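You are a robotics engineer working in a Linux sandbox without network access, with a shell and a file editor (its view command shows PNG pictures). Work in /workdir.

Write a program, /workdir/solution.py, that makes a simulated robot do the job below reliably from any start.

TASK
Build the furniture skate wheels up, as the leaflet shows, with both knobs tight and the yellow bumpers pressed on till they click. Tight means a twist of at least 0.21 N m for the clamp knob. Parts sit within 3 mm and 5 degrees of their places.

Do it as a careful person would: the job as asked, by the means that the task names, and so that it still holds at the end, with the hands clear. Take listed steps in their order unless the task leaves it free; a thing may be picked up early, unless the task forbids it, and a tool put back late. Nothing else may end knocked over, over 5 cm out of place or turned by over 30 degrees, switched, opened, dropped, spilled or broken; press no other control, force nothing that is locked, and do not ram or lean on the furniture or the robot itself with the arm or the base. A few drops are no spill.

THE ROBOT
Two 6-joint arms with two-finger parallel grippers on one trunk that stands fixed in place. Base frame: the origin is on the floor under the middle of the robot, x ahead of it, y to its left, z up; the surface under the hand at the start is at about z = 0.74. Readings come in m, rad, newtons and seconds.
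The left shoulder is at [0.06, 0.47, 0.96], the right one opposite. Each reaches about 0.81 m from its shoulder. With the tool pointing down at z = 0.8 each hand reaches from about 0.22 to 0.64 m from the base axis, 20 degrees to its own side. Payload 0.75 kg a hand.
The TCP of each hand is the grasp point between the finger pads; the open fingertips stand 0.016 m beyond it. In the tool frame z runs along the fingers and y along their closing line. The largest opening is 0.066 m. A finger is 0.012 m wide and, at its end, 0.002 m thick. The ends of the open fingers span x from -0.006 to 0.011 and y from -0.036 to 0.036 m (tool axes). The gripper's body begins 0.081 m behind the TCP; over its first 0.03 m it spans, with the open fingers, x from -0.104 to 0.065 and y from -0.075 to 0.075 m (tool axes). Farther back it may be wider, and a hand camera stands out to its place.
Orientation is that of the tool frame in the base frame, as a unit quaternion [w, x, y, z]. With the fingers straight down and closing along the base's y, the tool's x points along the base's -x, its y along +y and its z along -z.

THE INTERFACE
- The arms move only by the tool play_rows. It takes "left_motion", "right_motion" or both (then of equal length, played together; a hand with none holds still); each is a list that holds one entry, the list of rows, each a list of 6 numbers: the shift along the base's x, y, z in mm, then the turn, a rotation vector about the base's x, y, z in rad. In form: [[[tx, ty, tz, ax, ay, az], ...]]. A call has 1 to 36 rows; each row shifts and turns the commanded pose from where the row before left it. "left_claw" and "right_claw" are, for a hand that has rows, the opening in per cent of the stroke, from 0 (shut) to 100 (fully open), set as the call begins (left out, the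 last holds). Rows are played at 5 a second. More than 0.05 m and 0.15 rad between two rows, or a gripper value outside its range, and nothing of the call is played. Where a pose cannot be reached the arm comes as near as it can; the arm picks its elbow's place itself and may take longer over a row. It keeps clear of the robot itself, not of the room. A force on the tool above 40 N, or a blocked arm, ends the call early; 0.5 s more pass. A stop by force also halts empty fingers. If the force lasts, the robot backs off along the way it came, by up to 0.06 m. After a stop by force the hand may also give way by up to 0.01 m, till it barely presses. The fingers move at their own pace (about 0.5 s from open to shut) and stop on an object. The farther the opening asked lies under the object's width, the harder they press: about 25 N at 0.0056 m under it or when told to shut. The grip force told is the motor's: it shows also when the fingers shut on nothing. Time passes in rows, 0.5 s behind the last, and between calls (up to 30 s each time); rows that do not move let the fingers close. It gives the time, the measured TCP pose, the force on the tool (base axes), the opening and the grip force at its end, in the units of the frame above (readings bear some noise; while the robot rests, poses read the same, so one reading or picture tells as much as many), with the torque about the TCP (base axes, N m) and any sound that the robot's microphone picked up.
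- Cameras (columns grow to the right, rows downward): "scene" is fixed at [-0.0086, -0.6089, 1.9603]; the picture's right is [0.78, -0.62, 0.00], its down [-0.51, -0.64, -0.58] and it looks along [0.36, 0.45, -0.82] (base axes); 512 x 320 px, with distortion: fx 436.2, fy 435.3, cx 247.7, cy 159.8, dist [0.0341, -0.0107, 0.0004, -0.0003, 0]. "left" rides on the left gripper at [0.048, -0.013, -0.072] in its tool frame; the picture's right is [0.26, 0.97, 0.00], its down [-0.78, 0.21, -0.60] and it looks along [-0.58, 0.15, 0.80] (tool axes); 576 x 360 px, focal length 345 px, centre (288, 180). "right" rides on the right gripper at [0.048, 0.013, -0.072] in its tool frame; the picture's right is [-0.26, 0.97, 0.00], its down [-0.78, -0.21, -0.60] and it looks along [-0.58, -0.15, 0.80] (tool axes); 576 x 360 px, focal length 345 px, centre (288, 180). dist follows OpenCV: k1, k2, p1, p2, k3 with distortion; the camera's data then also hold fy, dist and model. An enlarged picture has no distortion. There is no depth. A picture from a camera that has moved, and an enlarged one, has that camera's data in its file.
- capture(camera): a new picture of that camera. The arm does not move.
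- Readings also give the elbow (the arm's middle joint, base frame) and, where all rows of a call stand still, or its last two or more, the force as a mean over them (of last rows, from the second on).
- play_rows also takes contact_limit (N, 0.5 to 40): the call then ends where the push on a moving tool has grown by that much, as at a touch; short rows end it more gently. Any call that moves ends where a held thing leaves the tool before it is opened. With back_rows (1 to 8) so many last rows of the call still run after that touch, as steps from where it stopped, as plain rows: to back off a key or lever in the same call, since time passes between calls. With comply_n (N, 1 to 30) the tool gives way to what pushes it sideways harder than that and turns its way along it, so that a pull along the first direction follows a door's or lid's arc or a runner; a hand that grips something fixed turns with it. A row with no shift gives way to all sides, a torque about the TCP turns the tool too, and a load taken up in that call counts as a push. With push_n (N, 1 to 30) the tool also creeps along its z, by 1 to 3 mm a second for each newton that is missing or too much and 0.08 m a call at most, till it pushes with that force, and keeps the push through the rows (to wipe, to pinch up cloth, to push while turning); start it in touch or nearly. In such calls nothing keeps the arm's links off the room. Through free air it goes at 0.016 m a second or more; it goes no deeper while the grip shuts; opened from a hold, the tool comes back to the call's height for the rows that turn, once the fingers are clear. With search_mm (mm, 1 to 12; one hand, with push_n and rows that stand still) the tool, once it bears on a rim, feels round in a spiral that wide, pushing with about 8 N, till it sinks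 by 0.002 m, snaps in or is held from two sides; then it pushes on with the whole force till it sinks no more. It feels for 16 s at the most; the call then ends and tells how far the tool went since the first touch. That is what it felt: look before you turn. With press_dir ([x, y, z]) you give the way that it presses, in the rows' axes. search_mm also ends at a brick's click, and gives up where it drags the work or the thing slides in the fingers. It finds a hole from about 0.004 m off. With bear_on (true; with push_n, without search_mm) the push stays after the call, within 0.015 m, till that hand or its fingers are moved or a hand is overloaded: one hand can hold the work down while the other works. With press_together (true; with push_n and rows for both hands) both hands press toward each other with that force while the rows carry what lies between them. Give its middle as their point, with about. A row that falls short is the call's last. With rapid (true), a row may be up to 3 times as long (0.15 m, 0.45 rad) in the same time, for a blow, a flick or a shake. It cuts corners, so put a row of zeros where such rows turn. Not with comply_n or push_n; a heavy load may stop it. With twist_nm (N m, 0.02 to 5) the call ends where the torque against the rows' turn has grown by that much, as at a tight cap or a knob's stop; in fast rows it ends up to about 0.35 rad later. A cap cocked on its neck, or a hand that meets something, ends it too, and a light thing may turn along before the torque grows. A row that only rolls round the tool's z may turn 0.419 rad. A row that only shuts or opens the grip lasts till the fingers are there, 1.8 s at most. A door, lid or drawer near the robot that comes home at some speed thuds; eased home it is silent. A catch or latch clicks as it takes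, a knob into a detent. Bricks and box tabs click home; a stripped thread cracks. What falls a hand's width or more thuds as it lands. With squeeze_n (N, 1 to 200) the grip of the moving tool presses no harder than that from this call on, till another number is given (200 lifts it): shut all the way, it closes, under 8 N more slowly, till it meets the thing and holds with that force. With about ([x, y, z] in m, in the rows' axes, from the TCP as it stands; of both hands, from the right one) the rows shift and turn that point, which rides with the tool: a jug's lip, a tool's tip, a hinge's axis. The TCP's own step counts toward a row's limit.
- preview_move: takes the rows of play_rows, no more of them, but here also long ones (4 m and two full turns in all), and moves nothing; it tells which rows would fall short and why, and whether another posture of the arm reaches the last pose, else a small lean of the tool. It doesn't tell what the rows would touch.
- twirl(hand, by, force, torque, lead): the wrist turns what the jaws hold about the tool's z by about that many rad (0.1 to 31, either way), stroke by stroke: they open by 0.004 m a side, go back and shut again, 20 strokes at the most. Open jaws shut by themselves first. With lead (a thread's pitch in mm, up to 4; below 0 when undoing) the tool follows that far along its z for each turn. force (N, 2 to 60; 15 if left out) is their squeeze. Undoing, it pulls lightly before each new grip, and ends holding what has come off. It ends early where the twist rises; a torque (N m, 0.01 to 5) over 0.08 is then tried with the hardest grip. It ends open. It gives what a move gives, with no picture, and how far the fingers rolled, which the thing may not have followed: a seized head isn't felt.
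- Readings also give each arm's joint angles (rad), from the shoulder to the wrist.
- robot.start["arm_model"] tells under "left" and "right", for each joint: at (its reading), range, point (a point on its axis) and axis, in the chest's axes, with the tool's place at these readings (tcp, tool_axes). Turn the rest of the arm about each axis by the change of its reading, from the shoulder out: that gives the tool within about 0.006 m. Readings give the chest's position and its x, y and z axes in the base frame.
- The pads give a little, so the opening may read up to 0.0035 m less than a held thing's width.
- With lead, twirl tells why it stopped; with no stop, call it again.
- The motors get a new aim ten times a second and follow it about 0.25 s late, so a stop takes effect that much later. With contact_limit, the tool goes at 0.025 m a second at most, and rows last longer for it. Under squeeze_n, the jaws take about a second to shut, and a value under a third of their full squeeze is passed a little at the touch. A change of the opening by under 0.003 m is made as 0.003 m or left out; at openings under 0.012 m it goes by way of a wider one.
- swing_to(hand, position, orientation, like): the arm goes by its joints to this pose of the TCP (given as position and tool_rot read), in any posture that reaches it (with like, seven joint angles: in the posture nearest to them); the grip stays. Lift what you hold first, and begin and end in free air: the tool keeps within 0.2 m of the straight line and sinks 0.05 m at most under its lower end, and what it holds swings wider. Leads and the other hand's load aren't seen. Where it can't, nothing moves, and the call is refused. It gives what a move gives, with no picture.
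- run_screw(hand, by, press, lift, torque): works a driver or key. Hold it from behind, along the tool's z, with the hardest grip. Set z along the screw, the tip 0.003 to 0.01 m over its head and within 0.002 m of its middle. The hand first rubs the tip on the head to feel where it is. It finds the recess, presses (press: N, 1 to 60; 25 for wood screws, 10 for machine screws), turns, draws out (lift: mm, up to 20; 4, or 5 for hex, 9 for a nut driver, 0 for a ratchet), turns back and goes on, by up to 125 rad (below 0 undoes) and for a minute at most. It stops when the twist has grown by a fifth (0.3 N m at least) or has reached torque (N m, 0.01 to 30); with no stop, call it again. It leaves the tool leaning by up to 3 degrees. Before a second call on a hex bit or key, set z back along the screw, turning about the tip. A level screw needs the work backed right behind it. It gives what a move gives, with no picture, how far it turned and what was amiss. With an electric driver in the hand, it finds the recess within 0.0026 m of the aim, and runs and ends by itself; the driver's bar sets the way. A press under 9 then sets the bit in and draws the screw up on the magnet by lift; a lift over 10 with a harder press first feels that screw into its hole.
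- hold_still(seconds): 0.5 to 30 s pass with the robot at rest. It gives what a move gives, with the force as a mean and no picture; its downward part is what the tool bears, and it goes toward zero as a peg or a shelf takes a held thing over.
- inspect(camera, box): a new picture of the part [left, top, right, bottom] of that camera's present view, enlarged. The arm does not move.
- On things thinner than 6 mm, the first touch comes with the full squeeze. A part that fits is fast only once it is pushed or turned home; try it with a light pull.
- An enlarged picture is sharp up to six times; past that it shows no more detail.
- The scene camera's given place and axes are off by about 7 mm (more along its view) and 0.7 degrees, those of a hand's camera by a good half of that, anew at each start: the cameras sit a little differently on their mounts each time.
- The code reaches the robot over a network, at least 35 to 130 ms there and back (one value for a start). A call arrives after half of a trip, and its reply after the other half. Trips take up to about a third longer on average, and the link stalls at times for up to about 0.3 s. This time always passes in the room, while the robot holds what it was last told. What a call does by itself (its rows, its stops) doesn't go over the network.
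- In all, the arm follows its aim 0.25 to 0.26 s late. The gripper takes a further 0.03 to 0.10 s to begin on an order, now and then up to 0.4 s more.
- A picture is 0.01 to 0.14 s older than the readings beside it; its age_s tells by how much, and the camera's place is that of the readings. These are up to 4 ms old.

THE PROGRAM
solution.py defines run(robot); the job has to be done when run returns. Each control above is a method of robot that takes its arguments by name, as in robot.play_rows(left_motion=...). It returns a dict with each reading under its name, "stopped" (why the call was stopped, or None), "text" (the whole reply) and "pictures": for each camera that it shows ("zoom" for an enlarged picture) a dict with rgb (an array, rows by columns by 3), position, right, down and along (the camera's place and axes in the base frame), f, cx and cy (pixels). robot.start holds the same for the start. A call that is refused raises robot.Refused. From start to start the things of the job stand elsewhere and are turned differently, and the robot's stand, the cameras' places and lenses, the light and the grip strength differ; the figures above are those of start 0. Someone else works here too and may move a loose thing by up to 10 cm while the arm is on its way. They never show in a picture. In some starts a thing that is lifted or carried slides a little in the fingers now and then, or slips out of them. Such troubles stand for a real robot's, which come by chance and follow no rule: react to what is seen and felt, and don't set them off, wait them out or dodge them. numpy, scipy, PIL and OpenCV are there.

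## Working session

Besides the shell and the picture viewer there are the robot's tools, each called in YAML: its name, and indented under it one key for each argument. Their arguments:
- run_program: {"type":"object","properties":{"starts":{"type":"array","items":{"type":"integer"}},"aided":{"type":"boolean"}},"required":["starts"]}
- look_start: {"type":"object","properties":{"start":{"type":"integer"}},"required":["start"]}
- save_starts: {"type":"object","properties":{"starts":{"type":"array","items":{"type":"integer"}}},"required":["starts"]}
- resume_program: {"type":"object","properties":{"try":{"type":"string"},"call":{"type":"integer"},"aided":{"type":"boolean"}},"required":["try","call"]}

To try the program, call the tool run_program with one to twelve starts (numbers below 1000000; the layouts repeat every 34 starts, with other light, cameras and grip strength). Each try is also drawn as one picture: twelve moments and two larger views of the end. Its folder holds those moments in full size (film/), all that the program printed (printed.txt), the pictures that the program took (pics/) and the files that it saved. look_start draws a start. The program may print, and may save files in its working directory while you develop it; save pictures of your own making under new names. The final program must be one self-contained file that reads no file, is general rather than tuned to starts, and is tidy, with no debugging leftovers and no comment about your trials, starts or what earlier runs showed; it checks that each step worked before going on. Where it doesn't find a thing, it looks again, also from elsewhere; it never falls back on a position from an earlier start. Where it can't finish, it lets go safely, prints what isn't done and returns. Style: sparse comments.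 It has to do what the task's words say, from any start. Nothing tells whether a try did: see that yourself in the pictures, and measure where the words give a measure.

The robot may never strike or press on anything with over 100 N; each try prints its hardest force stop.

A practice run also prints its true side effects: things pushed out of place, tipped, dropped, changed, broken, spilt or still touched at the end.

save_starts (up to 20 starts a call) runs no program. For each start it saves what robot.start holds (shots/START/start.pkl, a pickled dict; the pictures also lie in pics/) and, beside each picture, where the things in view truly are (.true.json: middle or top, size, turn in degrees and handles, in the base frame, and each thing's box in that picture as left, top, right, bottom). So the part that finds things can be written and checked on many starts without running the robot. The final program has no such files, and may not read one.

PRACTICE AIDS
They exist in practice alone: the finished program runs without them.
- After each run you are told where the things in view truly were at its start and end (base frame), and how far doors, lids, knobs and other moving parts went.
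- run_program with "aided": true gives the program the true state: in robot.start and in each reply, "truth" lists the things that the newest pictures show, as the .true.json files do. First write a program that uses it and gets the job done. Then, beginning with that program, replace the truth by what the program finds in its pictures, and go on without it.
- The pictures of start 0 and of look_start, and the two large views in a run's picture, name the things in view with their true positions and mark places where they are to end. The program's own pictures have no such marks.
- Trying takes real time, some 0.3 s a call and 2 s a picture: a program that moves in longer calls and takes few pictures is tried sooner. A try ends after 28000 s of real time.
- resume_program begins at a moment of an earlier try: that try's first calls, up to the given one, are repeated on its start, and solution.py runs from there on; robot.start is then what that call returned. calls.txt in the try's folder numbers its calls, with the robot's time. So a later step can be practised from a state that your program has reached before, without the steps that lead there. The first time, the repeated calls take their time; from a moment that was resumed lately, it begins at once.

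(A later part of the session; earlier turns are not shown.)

```bash
cd /workdir; sed -n 360,710p src/f_job.py
```

```text
            arm.line(raised(arm.tool(), 2 * MM), touching=True)
        width = arm.grip(0)
        note("width", width)
        if not -9 * MM < width - kind.span(grasp) < 3 * MM:
            arm.grip(kind.opening(grasp))
            arm.line(arm.tool() @ BACK_OFF)
            self.lose(part, part.middle)
            raise Setback("the fingers did not close on it")
        part.grip = inv(arm.tool()) @ T @ pose(R=rot(2, kind.askew(grasp)))
        part.grip[1, 3] -= apply(part.grip @ grasp, PAD)[1]
        arm.held, part.origin = part, arm.tool()
        arm.line(raised(arm.tool(), 25 * MM), 12 * MM, touching=True)
        if arm.tool()[2, 3] < part.origin[2, 3] + 8 * MM:
            arm.line(part.origin, touching=True)
            self.release(arm)
            raise Setback("it is stuck")

    def in_hand(self, arm):
        """Looks where the hand is and how the part sits in the fingers."""
        part, kind = arm.held, arm.held.kind
        if arm.width < 12 * MM:
            raise Setback("it slipped out of the fingers")
        view = self.look(arm)
        tool = arm.tool()
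        guess, axes = tool @ part.grip, tool[:3, :3]
        turn = (4 if kind.period == np.pi else 2) * DEG
        across = part.grip[1, :3]
        squash = (kind is BUMPERS) * np.clip(1 - (arm.width + 1.2 * MM) / kind.span(inv(part.grip)), 0, 0.09)
        shape = about(np.eye(3) - squash * np.outer(across, across), kind.middle)
        fits = [fit_part(view, kind, T, spread(np.array([2.5, 1, 2.5]) * MM, turn, axes), 4 * MM, shape)
                for T in [guess] + [hanging(guess)] * (kind is CASTORS)]
        if max(f.score for f in fits) < 0.8:
            guesses = [about(exp(axes[:, 1] * a * DEG), apply(tool, PAD)) @ guess for a in (0, -15, 15, -30, 30)]
            guesses += [guess @ about(rot(0, a * DEG), UP * AXLE) if kind is CASTORS else raised(guess, a * 0.6 * MM)
                        for a in (-10, 10)]
            for T in guesses:
                fits.append(fit_part(view, kind, T, spread(np.array([6, 1.5, 6]) * MM, 2 * turn, axes), 9 * MM, shape))
                fits[-1].score -= 0.08
        fit = max(fits, key=lambda f: f.score)
        note("held", kind, view, fit)
        if fit.score > 0.4:
            part.grip = inv(tool) @ fit.T
        return fit.score > 0.4

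    def aimed(self, arm, tool, goal):
        """The tool's pose, near the given one, that brings the held part to goal."""
        return goal @ inv(arm.held.kind.like(tool @ arm.held.grip, goal)) @ tool

    def miss(self, arm, goal):
        return arm.held.kind.miss(arm.tool() @ arm.held.grip, goal)

    def align(self, arm, goal, height):
        """Brings the held part square over its goal."""
        kind, hover = arm.held.kind, raised(goal, height)
        for n in range(4):
            target = self.aimed(arm, arm.tool(), goal)
            if (arm.spare(arm.joints(target)) < -0.06
                    or room(target[None], gripper(arm.width), self.obstacles()) < -3.5 * MM):
                raise Setback("it has shifted too far in the fingers")
            arm.descend(raised(target, height))
            seen = self.in_hand(arm)
            miss = self.miss(arm, hover)
            note("hover", miss)
            square = norm(miss[3:]) < ((1.3 if kind.period == np.pi else 2.5) + 0.4 * n) * DEG
            if seen and square and norm(miss[:2]) < 4 * MM and miss[2] < 6 * MM:
                return
        raise Setback("it could not be brought over its place")

    def lower(self, arm, goal, guide):
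        """Lets the held part down in steps, steered until it meets its pins; returns the height that is left."""
        miss, waits = self.miss(arm, goal)[:3], 0
        asked = -miss[2]
        while asked > -2.5 * MM and -miss[2] - asked < 5 * MM and -miss[2] > 0.3 * MM:
            height = -miss[2]
            free = height > guide + 1.2 * MM
            step = min((7 if not -6 * MM < height - guide < 14 * MM else 4) * MM, asked + 2.6 * MM)
            if guide and free and height < guide + 6 * MM and norm(miss[:2]) > 1.1 * MM and waits < 3:
                step, waits = 0.6 * MM, waits + 1
            arm.steer(apply(arm.tool(), arm.held.grip[:3, 3]), np.r_[0.8 * free * miss[:2], -step], height - step < guide + MM)
            miss, asked = self.miss(arm, goal)[:3], asked - step
            if -miss[2] > guide + 3 * MM:
                asked = max(asked, -miss[2] - 3 * MM)
            note("step", miss, asked)
        return -miss[2]

    def insert(self, arm, seat):
        kind = arm.held.kind
        goal, guide = raised(seat, kind.rest), kind.guide - kind.rest
        for n in range(5):
            self.align(arm, goal, guide + 12 * MM)
            aside = rot(2, n * 120 * DEG)[:, 0] * (n > 1) * 1.1 * MM
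            left = self.lower(arm, pose(aside) @ goal, guide)
            if left < (min(3 * MM, guide / 2) if n < 2 else guide - 2.5 * MM):
                return
            arm.line(raised(arm.tool(), guide - left + 25 * MM), 10 * MM, touching=True)
            self.in_hand(arm)
        raise Setback("it does not go onto its pins")

    def release(self, arm):
        """Lets go, backs off and looks where the part has come to rest."""
        part, arm.held = arm.held, None
        part.T = arm.tool() @ part.grip
        arm.grip(arm.width + 12 * MM)
        arm.line(arm.tool() @ BACK_OFF, 12 * MM, touching=True)
        self.confirm(arm, part)

    def set_down(self, arm, tool, goal):
        arm.travel(self.aimed(arm, tool, raised(goal, 40 * MM)))
        self.in_hand(arm)
        arm.descend(self.aimed(arm, arm.tool(), raised(goal, 10 * MM)))
        self.lower(arm, goal, 0)
        self.release(arm)

    def transfer(self, arm, part, goal, first, last, seat):
        kind = part.kind
        arm.tried += [part.T @ first, goal @ last]
        self.pick(arm, part, first)
        if kind is CASTORS and abs(part.T[2, 0]) < 0.5:
            part.grip = inv(goal @ last) @ hanging(goal @ last @ part.grip)
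        if goal is not seat:
            part.moves += 1
            return self.set_down(arm, goal @ last, goal)
        arm.travel(self.aimed(arm, goal @ last, raised(goal, kind.guide + 40 * MM)))
        self.in_hand(arm)
        self.insert(arm, seat)
        if kind is BUMPERS:
            self.press(arm, seat)
        self.release(arm)

    def loosen(self, part, seat):
        """Has a part that no grasp serves looked at afresh; if that was done before, shoves it first."""
        arm, before = self.arms[int(part.middle[1] < 0)], part.middle
        again = any(norm(before - p) < 10 * MM for p in self.awkward)
        fits = any(np.isfinite(self.options(either, part, seat).least()) for either in self.arms)
        stroke = self.rake(arm, part) if again and fits else None
        self.awkward.append(before)
        if stroke is not None:
            self.use(arm)
            arm.travel(raised(stroke[0], 40 * MM), **arm.claw(0))
            if self.update(self.look(arm), part) and norm(part.middle - before) < 6 * MM:
                arm.descend(raised(stroke[0], 5 * MM))
                arm.ease(stroke[0])
                arm.trace(arm.posture(stroke[1:]), 6 * MM, touching=True, may_stop=True)
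                note("shoved", arm, stroke[-1])
                arm.line(raised(arm.tool(), 30 * MM), 12 * MM, touching=True)
        self.lose(part, part.middle)

    def clicked(self, seat):
        return any(norm(at - seat[:2, 3]) < 60 * MM for arm in self.arms for at in arm.clicks)

    def press(self, arm, seat):
        """Pushes straight down, ever harder, until the bumper snaps home."""
        for force in 12, 18, 24, 30:
            if self.clicked(seat) or arm.push(force):
                break
            note("press", force, "snap" * self.clicked(seat))
        arm.push(2)

    def press_on_top(self, bumper, seat):
        """Presses a bumper that sits on its peg with the shut fingertips."""
        puts = [self.options(arm, bumper, seat) for arm in self.arms]
        arm, put = min(zip(self.arms, puts), key=lambda pair: pair[1].least())
        R = put.poses.reshape(-1, 4, 4)[put.cost.argmin(), :3, :3]
        target = pose(apply(seat, UP * 23 * MM) - R @ (3 * MM, 0, 16 * MM), R)
        self.use(arm)
        arm.travel(raised(target, 40 * MM), **arm.claw(0))
        self.look(arm)
        arm.descend(raised(target, 8 * MM))
        arm.ease(raised(target, -2 * MM))
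        self.press(arm, seat)
        arm.line(arm.tool() @ BACK_OFF, touching=True)
        arm.grip(0.05)
        self.confirm(arm, bumper)
        if not self.clicked(seat):
            raise Setback("it does not click")

    def gauge(self, arm, knob, seat):
        """Looks how high a knob stands on its stud."""
        view = self.look(arm)
        cov = spread(np.array([0.7, 0.7, 2.5]) * MM, np.array([1.5, 1.5, 12]) * DEG) + view.doubt_at(knob.middle)
        guess = pose(np.r_[seat[:2, 3], knob.T[2, 3]])
        fit = max((fit_part(view, KNOBS, guess @ pose(R=rot(2, a * DEG)), cov, 4 * MM) for a in (0, 20, 40)),
                  key=lambda f: f.score)
        note("refit", KNOBS, view, fit)
        if fit.score > 0.5:
            knob.T = pose(np.r_[seat[:2, 3], fit.T[2, 3]], rot(2, yaw_of(fit.T)))
        return knob.T[2, 3] - seat[2, 3]

    def turn(self, arm, poses, gently):
        """One stroke, from grip to letting go. Returns the highest twist, or None if the fingers met no knob."""
        if gap(arm.tool(), poses[0])[2] > 6 * MM:
            arm.line(raised(poses[0], 12 * MM))
        arm.ease(poses[0], 2 * MM)
        twists = []
        if 22 * MM < arm.grip(0, 200 if gently else 12) < 35 * MM:
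            if gently:
                for T in np.vstack([between(A, B, 3)[1:] for A, B in zip(poses, poses[1:])]):
                    stopped = arm.follow(arm.posture(T[None])[1:], True, may_stop=True)
                    note("twist", arm, T)
                    twists.append(arm.torque)
                    if stopped or np.mean(twists[-2:]) > TIGHT:
                        break
            else:
                stopped = arm.trace(arm.posture(poses[1:]), 20 * MM, touching=True, push=2, may_stop=True, twist_nm=0.15)
                note("stroke", arm, poses[-1])
                twists.append(min(max(arm.torque, stopped * SNUG), TIGHT))
        arm.grip(46 * MM)
        return np.mean(twists[-2:]) if twists else None

    def screw(self, knob, seat):
        """Runs a knob down its stud, stroke by stroke, and tightens it in small steps."""
        arm, stroke = max(((arm, self.sweep(arm, knob, seat)) for arm in self.arms), key=lambda pair: len(pair[1]))
        if len(stroke) < 3:
            raise Setback("there is no room to turn it")
        self.use(arm)
        arm.travel(raised(seat, 40 * MM) @ stroke[0], **arm.claw(46 * MM))
        height = self.gauge(arm, knob, seat)
        arm.descend(raised(seat, height + 5 * MM) @ stroke[0])
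        sweep, turned, twists = (len(stroke) - 1) * 10, 0, [0, 0]
        note("sweep", arm.side, sweep, np.arccos(-stroke[0][2, 2]) / DEG)
        while turned < 3600:
            poses = raised(seat, np.clip(height - turned % 720 / 360 * PITCH, 0, 8 * MM)) @ stroke
            twists.append(self.turn(arm, poses, twists[-1] >= SNUG))
            if twists[-1] is None:
                break
            knob.tight = twists[-1] > TIGHT or min(twists[-3:]) > 0.33
            if knob.tight:
                break
            back = poses[:norm(gap(arm.tool()[None], poses)[:, 3:]).argmin() + 1][::-1]
            arm.trace(arm.posture(back), 30 * MM, touching=True)
            turned += sweep
            if turned % 720 < sweep:
                height = self.gauge(arm, knob, seat)
        arm.line(raised(arm.tool(), 35 * MM), 12 * MM, touching=True)
        if not knob.tight:
            self.confirm(arm, knob)
            raise Setback("it does not come tight")
        if self.gauge(arm, knob, seat) > 3.5 * MM:
            knob.tight = False
            raise Setback("it is tight, but not down on its bar")

    def put_back(self, arm):
        """Sets the held part down on a free spot, or else where it was."""
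        part = arm.held
        turns = pose(R=rot(2, np.arange(12) * 30 * DEG))
        spots = np.vstack([spot @ turns for spot in self.spots(arm, part) if lean_of(spot) < 0.1])
        tools = spots @ inv(part.grip)
        q = arm.joints(tools)
        fine = np.minimum(arm.spare(q), arm.spare(arm.joints(tools @ BACK_OFF))) > 0.08
        for k in sorted(np.flatnonzero(fine), key=lambda k: abs(q[k] - arm.q).sum())[:40]:
            if room(tools[k, None], gripper(arm.width + 12 * MM), self.obstacles()) > 0:
                return self.set_down(arm, tools[k], spots[k])
        self.set_down(arm, part.origin, part.origin @ part.grip)

    def recover(self):
        """After a setback: frees the hand, and notes what it has dropped."""
        arm = self.active
        arm.rest(1.0)
        part = arm.held
        if part and arm.width < 12 * MM:
            self.lose(part, arm.tool()[:3, 3])
            arm.held = None
        elif part:
            part.setbacks += 1
            part.T = arm.tool() @ part.grip
            if any(part.sits(seat) for seat in self.vacant(part.kind)):
                self.release(arm)
            else:
                self.put_back(arm)
        elif arm.width < 40 * MM:
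            arm.grip(arm.width + 12 * MM)

    def advance(self, kind, seat):
        """Takes the next step toward filling a seat."""
        part = next((p for p in self.loose(kind) if p.sits(seat)), None)
        if self.lost is not None or not self.loose(kind):
            near, self.lost = seat[:3, 3] * (0, 3, 0) if self.lost is None else self.lost, None
            self.search(kind, near)
        elif not part:
            parts = self.candidates(kind, seat)
            cost, *plan = self.plan(parts, seat)
            if not plan:
                if parts:
                    self.loosen(min(parts, key=lambda p: norm(p.middle - seat[:3, 3])), seat)
                raise NoWay("no way was found to bring it there")
            note("plan", kind, seat, (cost, *plan))
            arm, part, goal, first, last = plan
            if kind is BUMPERS and lean_of(part.T) > 1 and not part.checked:
                self.check_ends(arm, part)
            else:
                self.transfer(arm, part, goal, first, last, seat)
        elif kind is KNOBS and not part.tight:
            self.screw(part, seat)
        elif kind is BUMPERS and not self.clicked(seat):
            self.press_on_top(part, seat)
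        else:
            part.seat = seat
            part.T = kind.like(seat, part.T)
            self.bench = self.bench + [s.moved(part.T) for s in kind.solids]

    def fit_all(self, kind):
        seats = sorted(kind.seats, key=lambda T: (-T[1, 3] * self.active.sign, -T[0, 3]))
        for _ in range(10 + 6 * len(seats)):
            try:
                self.advance(kind, seats[0])
            except (Setback, self.robot.Refused) as why:
                print("%s: %s" % (kind.name, why))
                self.free_hand(kind)
                if isinstance(why, NoWay):
                    seats = seats[1:] + seats[:1]
            seats = [seat for seat in seats if any(seat is T for T in self.vacant(kind))]
            if not seats:
                return
        raise Setback("a %s could not be fitted" % kind.name)

    def free_hand(self, kind):
        for _ in range(3):
            try:
                return self.recover()
            except (Setback, self.robot.Refused) as why:
                print("%s: %s" % (kind.name, why))
        raise Setback("the hand could not be freed")

    def clear_away(self):
        """Opens a hand that still holds something, and swings both arms aside."""
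        arm = self.active
        if arm and arm.held:
            arm.send([raised(arm.command, -20 * MM * k) for k in range(1, 12)], True, contact_limit=10)
            arm.grip(0.066)
            arm.held = None
        for either in sorted(self.arms, key=lambda other: other is not arm):
            self.park(either, 0.2)


def run(robot):
    job = Job(robot)
    try:
        job.begin()
        for kind in KINDS:
            job.fit_all(kind)
    except (Setback, robot.Refused) as why:
        print("Stopped: %s." % why)
    try:
        job.clear_away()
    except (Setback, robot.Refused) as why:
        print("The arms are not parked: %s." % why)
    undone = ["%d x %s" % (len(job.vacant(kind)), kind.name) for kind in KINDS if job.vacant(kind)]
    print("Not fitted: %s." % ", ".join(undone) if undone else "The skate is built.")
```

```bash
cd /workdir; cat src/e_find.py
```

```text
# ---------------------------------------------------------------- parts

PAD = np.array([2.5, 0, 10]) * MM


class Kind:
    """A sort of part: its shape, how it can lie, how it can be held, and where it goes.

    grasps[hold, way] is the tool's pose in the part's frame. The ways of one hold
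    differ only by a turn that the part's symmetry or its axle allows.
    The part meets its pins at guide over its seat and sinks by itself to within rest of it."""

    def __init__(self, name, solids, period, area, falls, width, grasps, places, level, guide, rest):
        self.name, self.solids, self.period, self.area = name, solids, period, area
        self.body, self.middle = [s for s in solids if s.stuff], solids[0].middle
        self.corners = np.vstack([s.corners for s in solids])
        self.skin = np.vstack([self.corners[::2]] + [s.points[::4] for s in solids if s.bulky])
        self.radius = norm(self.corners[:, :2]).max()
        self.falls = [exp(np.array(w) * DEG) for w in falls]
        self.width, self.grasps = width * MM, grasps
        self.seats = [pose(np.r_[at, level] * MM) for at in places]
        self.guide, self.rest = guide * MM, rest * MM

    def resting(self, R, at):
        """Its pose when it is turned by R and let down with its coloured middle over a point, and the level it meets."""
        T = pose((at - R @ self.middle) * (1, 1, 0), R)
        P = apply(T, self.skin)
        level = ground(P)
        depth = level - P[..., 2]
        return raised(T, depth.max(-1)), np.take_along_axis(level, depth.argmax(-1)[..., None], -1)[..., 0]

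    def afloat(self, T):
        """How high its lowest point is over the deck, the board or the table."""
        P = apply(T, self.skin)
        return (P[..., 2] - ground(P)).min(-1)

    def level(self, T):
        """The orientation nearest to T's in which it can lie on level ground."""
        up = min([np.eye(3)] + self.falls, key=lambda R: abs(R[2, 2] - T[2, 2]))[2]
        return Rotation.align_vectors([UP], [T[:3, :3] @ up])[0].as_matrix() @ T[:3, :3]

    def stances(self, R, at):
        """The poses in which it may lie over a point, level or propped on a step, and the doubt about their tilt."""
        T, level = self.resting(R, at)
        yield T, 1.5 * DEG
        for out in np.array([(1, 0, 0), (-1, 0, 0), (0, 1, 0), (0, -1, 0)]):
            if ground(at + out * 8 * MM) < level <= ground(at - out * self.radius):
                poses, levels = self.resting(exp(np.outer(np.arange(3, 52, 3) * DEG, np.cross(UP, out))) @ R, at)
                if (levels < level).any():
                    yield poses[np.argmax(levels < level)], 4 * DEG

    def crowds(self, T, seat):
        """Whether a part at T is in the way of one that is to go onto a seat."""
        return (abs(apply(inv(seat) @ T, self.skin)[:, :2]) < self.corners[:, :2].max(0) + MM).all(1).any()

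    def askew(self, grasp):
        """By how much a grasp of a long part is turned off square; the part yields as the fingers shut."""
        return wrap(np.arctan2(-grasp[..., 0, 1], grasp[..., 1, 1]), np.pi) * (self.solids is BAR)

    def span(self, grasp):
        if self.solids is CASTOR:
            return np.where(abs(grasp[..., 0, 1]) > 0.95, 31 * MM, self.width)
        return np.where(abs(grasp[..., 2, 1]) > 0.95, self.corners[:, 2].max(), self.width)

    def opening(self, grasp, placing=False):
        return np.minimum(self.span(grasp) + (10 if placing else 18) * MM + 0.03 * abs(self.askew(grasp)), 66 * MM)

    def like(self, T, other):
        """The same pose of the part, turned by its symmetry to be nearest to another."""
        yaw = yaw_of(inv(T) @ other)
        return T @ pose(R=rot(2, yaw - wrap(yaw, np.pi) if self.period == np.pi else yaw))

    def miss(self, T, goal):
        return gap(self.like(T, goal), goal)


def ground(P):
    x, y = abs(P[..., 0]), abs(P[..., 1])
    return np.where((x < 0.1) & (y < 0.15), 0, np.where((x < BOARD_HALF[0]) & (y < BOARD_HALF[1]), BOARD_Z, TABLE_Z))


def grasps(height, depth, tilts, yaws, swings=(0,), skews=(0,), shifts=(0,), rolls=(0,)):
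    """Tool poses that bring the pads, depth behind the fingertips, to both sides of a point."""
    t, x, r = grid(tilts, shifts, rolls).T[..., None]
    a, s, k = grid(yaws, swings, skews).T * DEG
    way = pose(UP * height * MM, rot(0, s) @ rot(2, a)) @ pose(x[..., None] * (MM, 0, 0), rot(2, k))
    return way @ aim(np.zeros(3), 0, t * DEG) @ pose(R=rot(2, r * DEG)) @ pose((-PAD[0], 0, (depth - 16) * MM))


def round_grasps(height, depth, half):
    """Holds across a round part, and the two by its end faces."""
    yaws = np.arange(0, 360, 15)
    return np.vstack([grasps(height, depth, np.arange(-180, 180, 5), yaws), grasps(half, 6, [90], yaws, rolls=(90, -90))])


TILTS = np.arange(-65, 66, 5)
CASTORS = Kind("castor", CASTOR, np.pi, (300, 2600), [(0, 111, 0), (97, 0, 0)], 50,
               np.vstack([grasps(34, 10, TILTS, (0, 180), np.arange(-60, 61, 20)), grasps(32, 8, TILTS, (90, 270), [0] * 7)]),
               CASTOR_SEATS, 0, 8, 0)
BARS = Kind("keeper bar", BAR, np.pi, (900, 4500), [], 32,
            grasps(8, 4, TILTS, (0, 180), skews=(0, -20, 20, -35, 35), shifts=(-32, 0, 32)), STUDS, 3, 23.5, 0)
KNOBS = Kind("clamp knob", KNOB, np.pi / 3, (250, 1500), [(0, 92, 0), (0, 180, 0)], 31,
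             round_grasps(20, 6, 13), STUDS, 15, 11.5, 7)
BUMPERS = Kind("bumper", BUMPER, 0, (450, 1700), [(0, 90, 0)], 35, round_grasps(11, 5.5, 10), PEGS, 0, 12.5, 3)
KINDS = (CASTORS, BARS, KNOBS, BUMPERS)


class Part:
    """A part's pose, its seat once it is fitted, and its pose in the hand while it is held."""

    def __init__(self, kind, T, rank=0.0):
        self.kind, self.T, self.seat, self.grip, self.origin = kind, T, None, None, None
        self.rank, self.moves, self.setbacks = rank, 0, 0
        self.checked, self.tight = False, False

    @property
    def middle(self):
        return apply(self.T, self.kind.middle)

    @property
    def burden(self):
        """What it adds to a plan's cost; a part that strays on the deck is best taken first."""
        return self.setbacks - 3 * (ground(self.middle) == 0)

    def sits(self, seat):
        """Whether it is on the pins of a seat; a round part may still have to be screwed or pressed down."""
        miss = self.kind.miss(self.T, seat)
        aside, above, askew = (6 * MM, 10 * MM, 20 * DEG) if self.kind.rest else (2.5 * MM, 2.3 * MM, 4 * DEG)
        return norm(miss[:2]) < aside and -miss[2] < above and norm(miss[3:]) < askew


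def hanging(T):
    """A castor's pose once it has swung level about its axle."""
    return T @ about(rot(0, np.arctan2(-T[2, 1], T[2, 2])), UP * AXLE)


# ---------------------------------------------------------------- finding things

def reaches(view, p, doubt):
    """Search widths in pixels for a thing whose place is known within doubt."""
    first = np.clip(doubt * view.f / norm(p - view.T[:3, 3]), 4, 30)
    return np.geomspace(first, 2, int(np.log(first / 2) / 0.55) + 2).round().astype(int)


def hull(uv):
    """The convex outline of picture points, and its middle."""
    outline = cv2.convexHull(np.asarray(uv, np.float32))
    m = cv2.moments(outline)
    return outline, np.array([m["m10"], m["m01"]]) / max(m["m00"], 1e-6)


def blobs(view, mask, height, areas):
    """The outlines and places of a mask's patches of some size."""
    mask = cv2.morphologyEx(np.uint8(mask), cv2.MORPH_OPEN, np.ones((5, 5), np.uint8))
    for contour in cv2.findContours(mask, cv2.RETR_EXTERNAL, cv2.CHAIN_APPROX_SIMPLE)[0]:
        outline, uv = hull(contour)
        p = view.on_level(uv, ground(view.on_level(uv, height)) + height)
        area = cv2.contourArea(outline) * ((p - view.T[:3, 3]) @ view.T[:3, 2] / view.f) ** 2 / norm(view.rays(uv))
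        if areas[0] < area / MM ** 2 < areas[1] and -0.4 < p[0] < 0.25 and abs(p[1]) < 0.62:
            yield outline, p


def patches(view, kind, known):
    """The outlines and places of what may be parts of a kind, other than the known ones."""
    free = ~view.covered(view.screens[:1] + [(kind.body, p.T) for p in known])
    mask = np.uint8(view.maps[kind.body[0].stuff] > 0.5)
    if kind is KNOBS:
        dark = np.argwhere((view.maps["dark"] > 0.25) & free)[:, ::-1]
        for hub, p in blobs(view, (view.maps["yellow"] > 0.5) & free, kind.middle[2], (120, 650)):
            head = dark[norm(dark - hull(hub)[1]) < 18 * MM * view.f / norm(p - view.T[:3, 3])]
            if len(head) > cv2.contourArea(hub) / 5:
                cv2.fillConvexPoly(mask, np.int32(hull(np.vstack([hub[:, 0], head]))[0]), 1)
    return blobs(view, mask & free, kind.middle[2], kind.area)


def overlap(shape, outline):
    shared = cv2.intersectConvexConvex(shape, outline)[0]
    return shared / (cv2.contourArea(shape) + cv2.contourArea(outline) - shared)


def silhouette(view, kind, T):
    return hull(view.project(apply(T, np.vstack([s.corners for s in kind.body]))))


def lying_guesses(view, kind, outline, p):
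    """Poses in which a part may lie there: how well each covers the patch, and the doubt about its tilt."""
    turns = [(rot(2, a), 0) for a in np.arange(0, kind.period or 0.1, 15 * DEG)]
    turns += [(rot(2, a) @ R, 2 * DEG) for R in kind.falls for a in np.arange(18) * 20 * DEG]
    target = hull(outline)[1]

    def recentred(T):
        middle = apply(T, kind.middle)
        shape, uv = silhouette(view, kind, T)
        return shape + np.float32(target - uv), view.on_level(view.project(middle) + target - uv, middle[2])

    for R, rarity in turns:
        for T, doubt in kind.stances(R, recentred(kind.resting(R, p)[0])[1]):
            shape, middle = recentred(T)
            yield overlap(shape, outline), pose(middle - apply(T, kind.middle)) @ T, doubt + rarity


def fit_part(view, kind, guess, cov, doubt, shape=np.eye(4)):
    """Fits a part; shown is how much of it is in sight, score how much of that matches."""
    centre = apply(guess, kind.middle)
    fit = Fit([view], [s.moved(shape) for s in kind.solids], guess, cov, centre, reaches(view, centre, doubt))
    P = apply(fit.T, kind.solids[0].points[::3])
    fit.shown = np.mean(view.holds(view.project(P)) & ~view.hidden(P, view.screens[:1]))
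    fit.score = fit.share if fit.count > 8 else 0.0
    return fit


def best_fit(view, kind, guesses, shift):
    """The best fit from a list of poses with the doubt about their tilt; the doubtful ones count less."""
    fits = []
    for T, doubt in guesses:
        cov = spread((shift, shift, doubt / 35), (doubt, doubt, 40 * shift)) + view.doubt_at(apply(T, kind.middle))
        fit = fit_part(view, kind, T, cov, max(shift, 6 * MM))
        fit.rank = fit.score - doubt / 2
        fits.append(fit)
        if fit.rank > 0.94:
            break
    return max(fits, key=lambda f: f.rank)


def find(view, kind, outline, p):
    """The best fit of a loose part to a patch."""
    guesses = [g[1:] for g in sorted(lying_guesses(view, kind, outline, p), key=lambda g: g[2] / 2 - g[0])[:8]]
    fit = best_fit(view, kind, guesses, 8 * MM)
    if fit.score < 0.75 and norm(p[:2] / (0.125, 0.175)) < 1.4:
        propped = best_fit(view, kind, [(raised(T, 5 * MM), 14 * DEG) for T, _ in guesses[:4]], 8 * MM)
        fit = max(fit, propped, key=lambda f: f.rank)
    return fit


def refind(view, kind, T):
    """The best fit of a part that was seen at T before."""
    guesses = [(T, 2 * DEG)] + list(kind.stances(kind.level(T), apply(T, kind.middle))) + [(T, 8 * DEG)]
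    return best_fit(view, kind, guesses, 4 * MM)


def crossing(sightings, near):
    """The point that the sight lines through the middles of some patches pass closest."""
    A, b = 1e-3 * np.eye(3), 1e-3 * near
    for view, outline in sightings:
        d = unit(view.rays(hull(outline)[1]))
        across = np.eye(3) - np.outer(d, d)
        A, b = A + across, b + across @ view.T[:3, 3]
    return np.linalg.solve(A, b)


def find_anyhow(sightings, kind, middle):
    """The best fit of a part to its patches in several views, whichever way it is turned."""
    views, turn = [view for view, _ in sightings], np.arange(0, 360, 15)
    angles = grid(turn[:12], turn[:12] - 90, turn if kind is CASTORS else turn[:12] - 90)
    a, b, c = (angles if kind.period == np.pi else grid(turn, turn[:13], [0])).T * DEG
    R = rot(2, a) @ rot(1, b) @ rot(0, c)
    guesses = pose(middle - R @ kind.middle, R)
    guesses = guesses[kind.afloat(guesses) > -8 * MM]
    cover = [sum(overlap(silhouette(view, kind, T)[0], outline) for view, outline in sightings) for T in guesses]
    fits, tried = [], []
    for T in guesses[np.argsort(np.negative(cover) + 2 * kind.afloat(guesses))]:
        if all(norm(kind.miss(T, other)[3:]) > 10 * DEG for other in tried):
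            tried.append(T)
            fit = Fit(views, kind.solids, T, spread(5 * MM, 12 * DEG), middle, (10, 6, 4, 3, 2))
            afloat = kind.afloat(fit.T)
            fit.rank = fit.share * (fit.count > 20) - 0.3 * ramp(afloat, -2 * MM, -8 * MM) - 0.05 * ramp(afloat, 2 * MM, 30 * MM)
            fits.append(fit)
            if len(fits) == 30:
                break
    return max(fits, key=lambda f: f.rank, default=None)


def hollow_face(view, T):
    """Which end of a bumper is turned to the camera (1 top, -1 underside, 0 neither), and whether it shows a hole."""
    facing = unit(view.T[:3, 3] - apply(T, BUMPERS.middle)) @ T[:3, 2]
    P = apply(T, lathe([(r, 20 * (facing > 0)) for r in (1, 2.5, 10, 12)], sides=12))
    uv = view.project(P)
    if abs(facing) < 0.45 or not view.holds(uv).all() or view.hidden(P[:24], view.screens).any():
        return 0, False
    u, v = uv.round().astype(int).T
    light = view.rgb[v, u, :2].sum(1)
    note("face", facing, np.median(light[:24]) / np.median(light[24:]))
    return int(np.sign(facing)), np.median(light[:24]) < 0.8 * np.median(light[24:])


def find_deck(view):
    """The deck's rough pose in the view's frame: wood with the dark mat all round it."""
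    step, top = 4 * MM, 0.775
    xs, ys = np.arange(0.15, 1.0, step), np.arange(-0.6, 0.6, step)
    uv = view.project(grid(xs, ys, [top])).reshape(len(xs), len(ys), 2).astype(np.float32)
    free = ~view.covered(view.screens[:1])
    wood, mat = (cv2.remap(view.maps[name] * free, uv, None, cv2.INTER_LINEAR) for name in ("wood", "mat"))
    best = (-np.inf, None)
    for yaw in np.arange(-20, 21, 4) * DEG:
        x, y, _ = abs(grid(np.arange(-45, 46), np.arange(-60, 61), [0]) * step @ rot(2, yaw)).T.reshape(3, 91, 121)
        inside = (x < 0.1) & (y < 0.15)
        pattern = np.float32(inside) - (~inside & (x < 0.145) & (y < 0.21))
        _, score, _, (j, i) = cv2.minMaxLoc(cv2.filter2D(wood - mat, -1, pattern, borderType=cv2.BORDER_CONSTANT))
        best = max(best, (score, pose((xs[i], ys[j], top), rot(2, yaw))), key=lambda b: b[0])
    return best[1]


# ---------------------------------------------------------------- choosing grasps

BACK_OFF = pose(np.array([15, 0, -55]) * MM)


def room(poses, cloud, bodies):
    """For each tool pose, the least free space between the gripper and the things about it."""
    P = apply(poses, cloud)
    margin = np.broadcast_to(2 * MM + 0.05 * norm(cloud * (1, 0, 1) - UP * 16 * MM), P.shape[:2])
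    free = P[..., 2] - ground(P) - margin + 2.2 * MM
    lo, hi = P.min((0, 1)) - 0.03, P.max((0, 1)) + 0.03
    for solids, T in bodies:
        for s in solids:
            middle = apply(T, s.middle)
            if s.bulky and (middle + s.radius > lo).all() and (middle - s.radius < hi).all():
                near = ((P - middle) ** 2).sum(-1) < (s.radius + 0.02) ** 2
                distance = (apply(inv(T), P[near]) @ s.planes[:, :3].T + s.planes[:, 3]).max(1)
                free[near] = np.minimum(free[near], distance - margin[near])
    return free.min(1)


class Options:
    """What each grasp of a part at T costs an arm. Free space is checked only as it matters."""

    def __init__(self, arm, kind, T, bodies, placing=False, guide=0.0):
        askew = abs(kind.askew(kind.grasps))
        self.kind, self.poses, self.bodies = kind, T @ kind.grasps, bodies
        self.own = [(kind.solids, T)]
        self.widths = kind.opening(kind.grasps, placing)
        self.q = arm.joints(self.poses)
        stages = (self.poses, self.poses @ BACK_OFF, raised(self.poses, guide + 0.015))
        spare = np.min([arm.spare(arm.joints(P)) for P in stages], 0)
        up = self.poses[..., 2, :3]
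        sight, slant, lean = np.arccos(np.clip([-up @ arm.mount[:3, 2], up[..., 1], -up[..., 2]], -1, 1)) / DEG
        cost = (ramp(spare, 0.15, 0) ** 2 + (sight / 70) ** 2 + ((slant - 90) / 35) ** 2 + (lean / 60) ** 2 + 4 * askew
                + (1.2 if guide else 0.5) * ramp(arm.bend(self.q), 1.0, 0.3) ** 2 + (guide > 0) * 2.5 * ramp(sight, 30, 60))
        aside = norm(apply(kind.grasps, PAD)[..., :2]) > 0.01
        cost += 0.5 * aside + 1.0 * (kind.span(kind.grasps) < kind.width) + arm.retried(self.poses)
        self.open = (spare > 0) & (lean < 67) & ~(placing & (askew > 0.1)) & ~((guide > 0) & aside)
        self.cost = np.where(self.open, cost, np.inf)

    def check(self, rank):
        chosen = self.open & (rank <= np.sort(np.where(self.open, rank, np.inf), None)[30]) & np.isfinite(rank)
        if chosen.any():
            cloud, bodies = np.array([gripper(w) for w in self.widths[chosen]]), self.bodies + self.own
            free = np.minimum(*(room(self.poses[chosen] @ T, cloud, bodies) for T in (np.eye(4), BACK_OFF)))
            self.cost[chosen] += np.where(free > -1.5 * MM, ramp(free, 2 * MM, 0) / 2 + 3 * ramp(free, 0, -1.5 * MM), np.inf)
            self.open &= ~chosen

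    def least(self):
        while self.open.flat[self.cost.argmin()]:
            self.check(self.cost)
        return self.cost.min()

    def pair(self, puts):
        """The cheapest hold that serves both to pick here and to put there: its cost and the two grasps."""
        roll = abs(self.q[:, :, None, 5] - puts.q[:, None, :, 5])
        extra = 0.15 * roll + (self.kind is CASTORS) * 2 * ramp(roll, 2.2, 3)
        while True:
            cost = self.cost[:, :, None] + puts.cost[:, None] + extra
            hold, i, j = np.unravel_index(cost.argmin(), cost.shape)
            if np.isinf(cost.min()) or not (self.open[hold, i] or puts.open[hold, j]):
                return cost.min(), self.kind.grasps[hold, i], self.kind.grasps[hold, j]
            self.check(cost.min(2))
            puts.check(cost.min(1))
```

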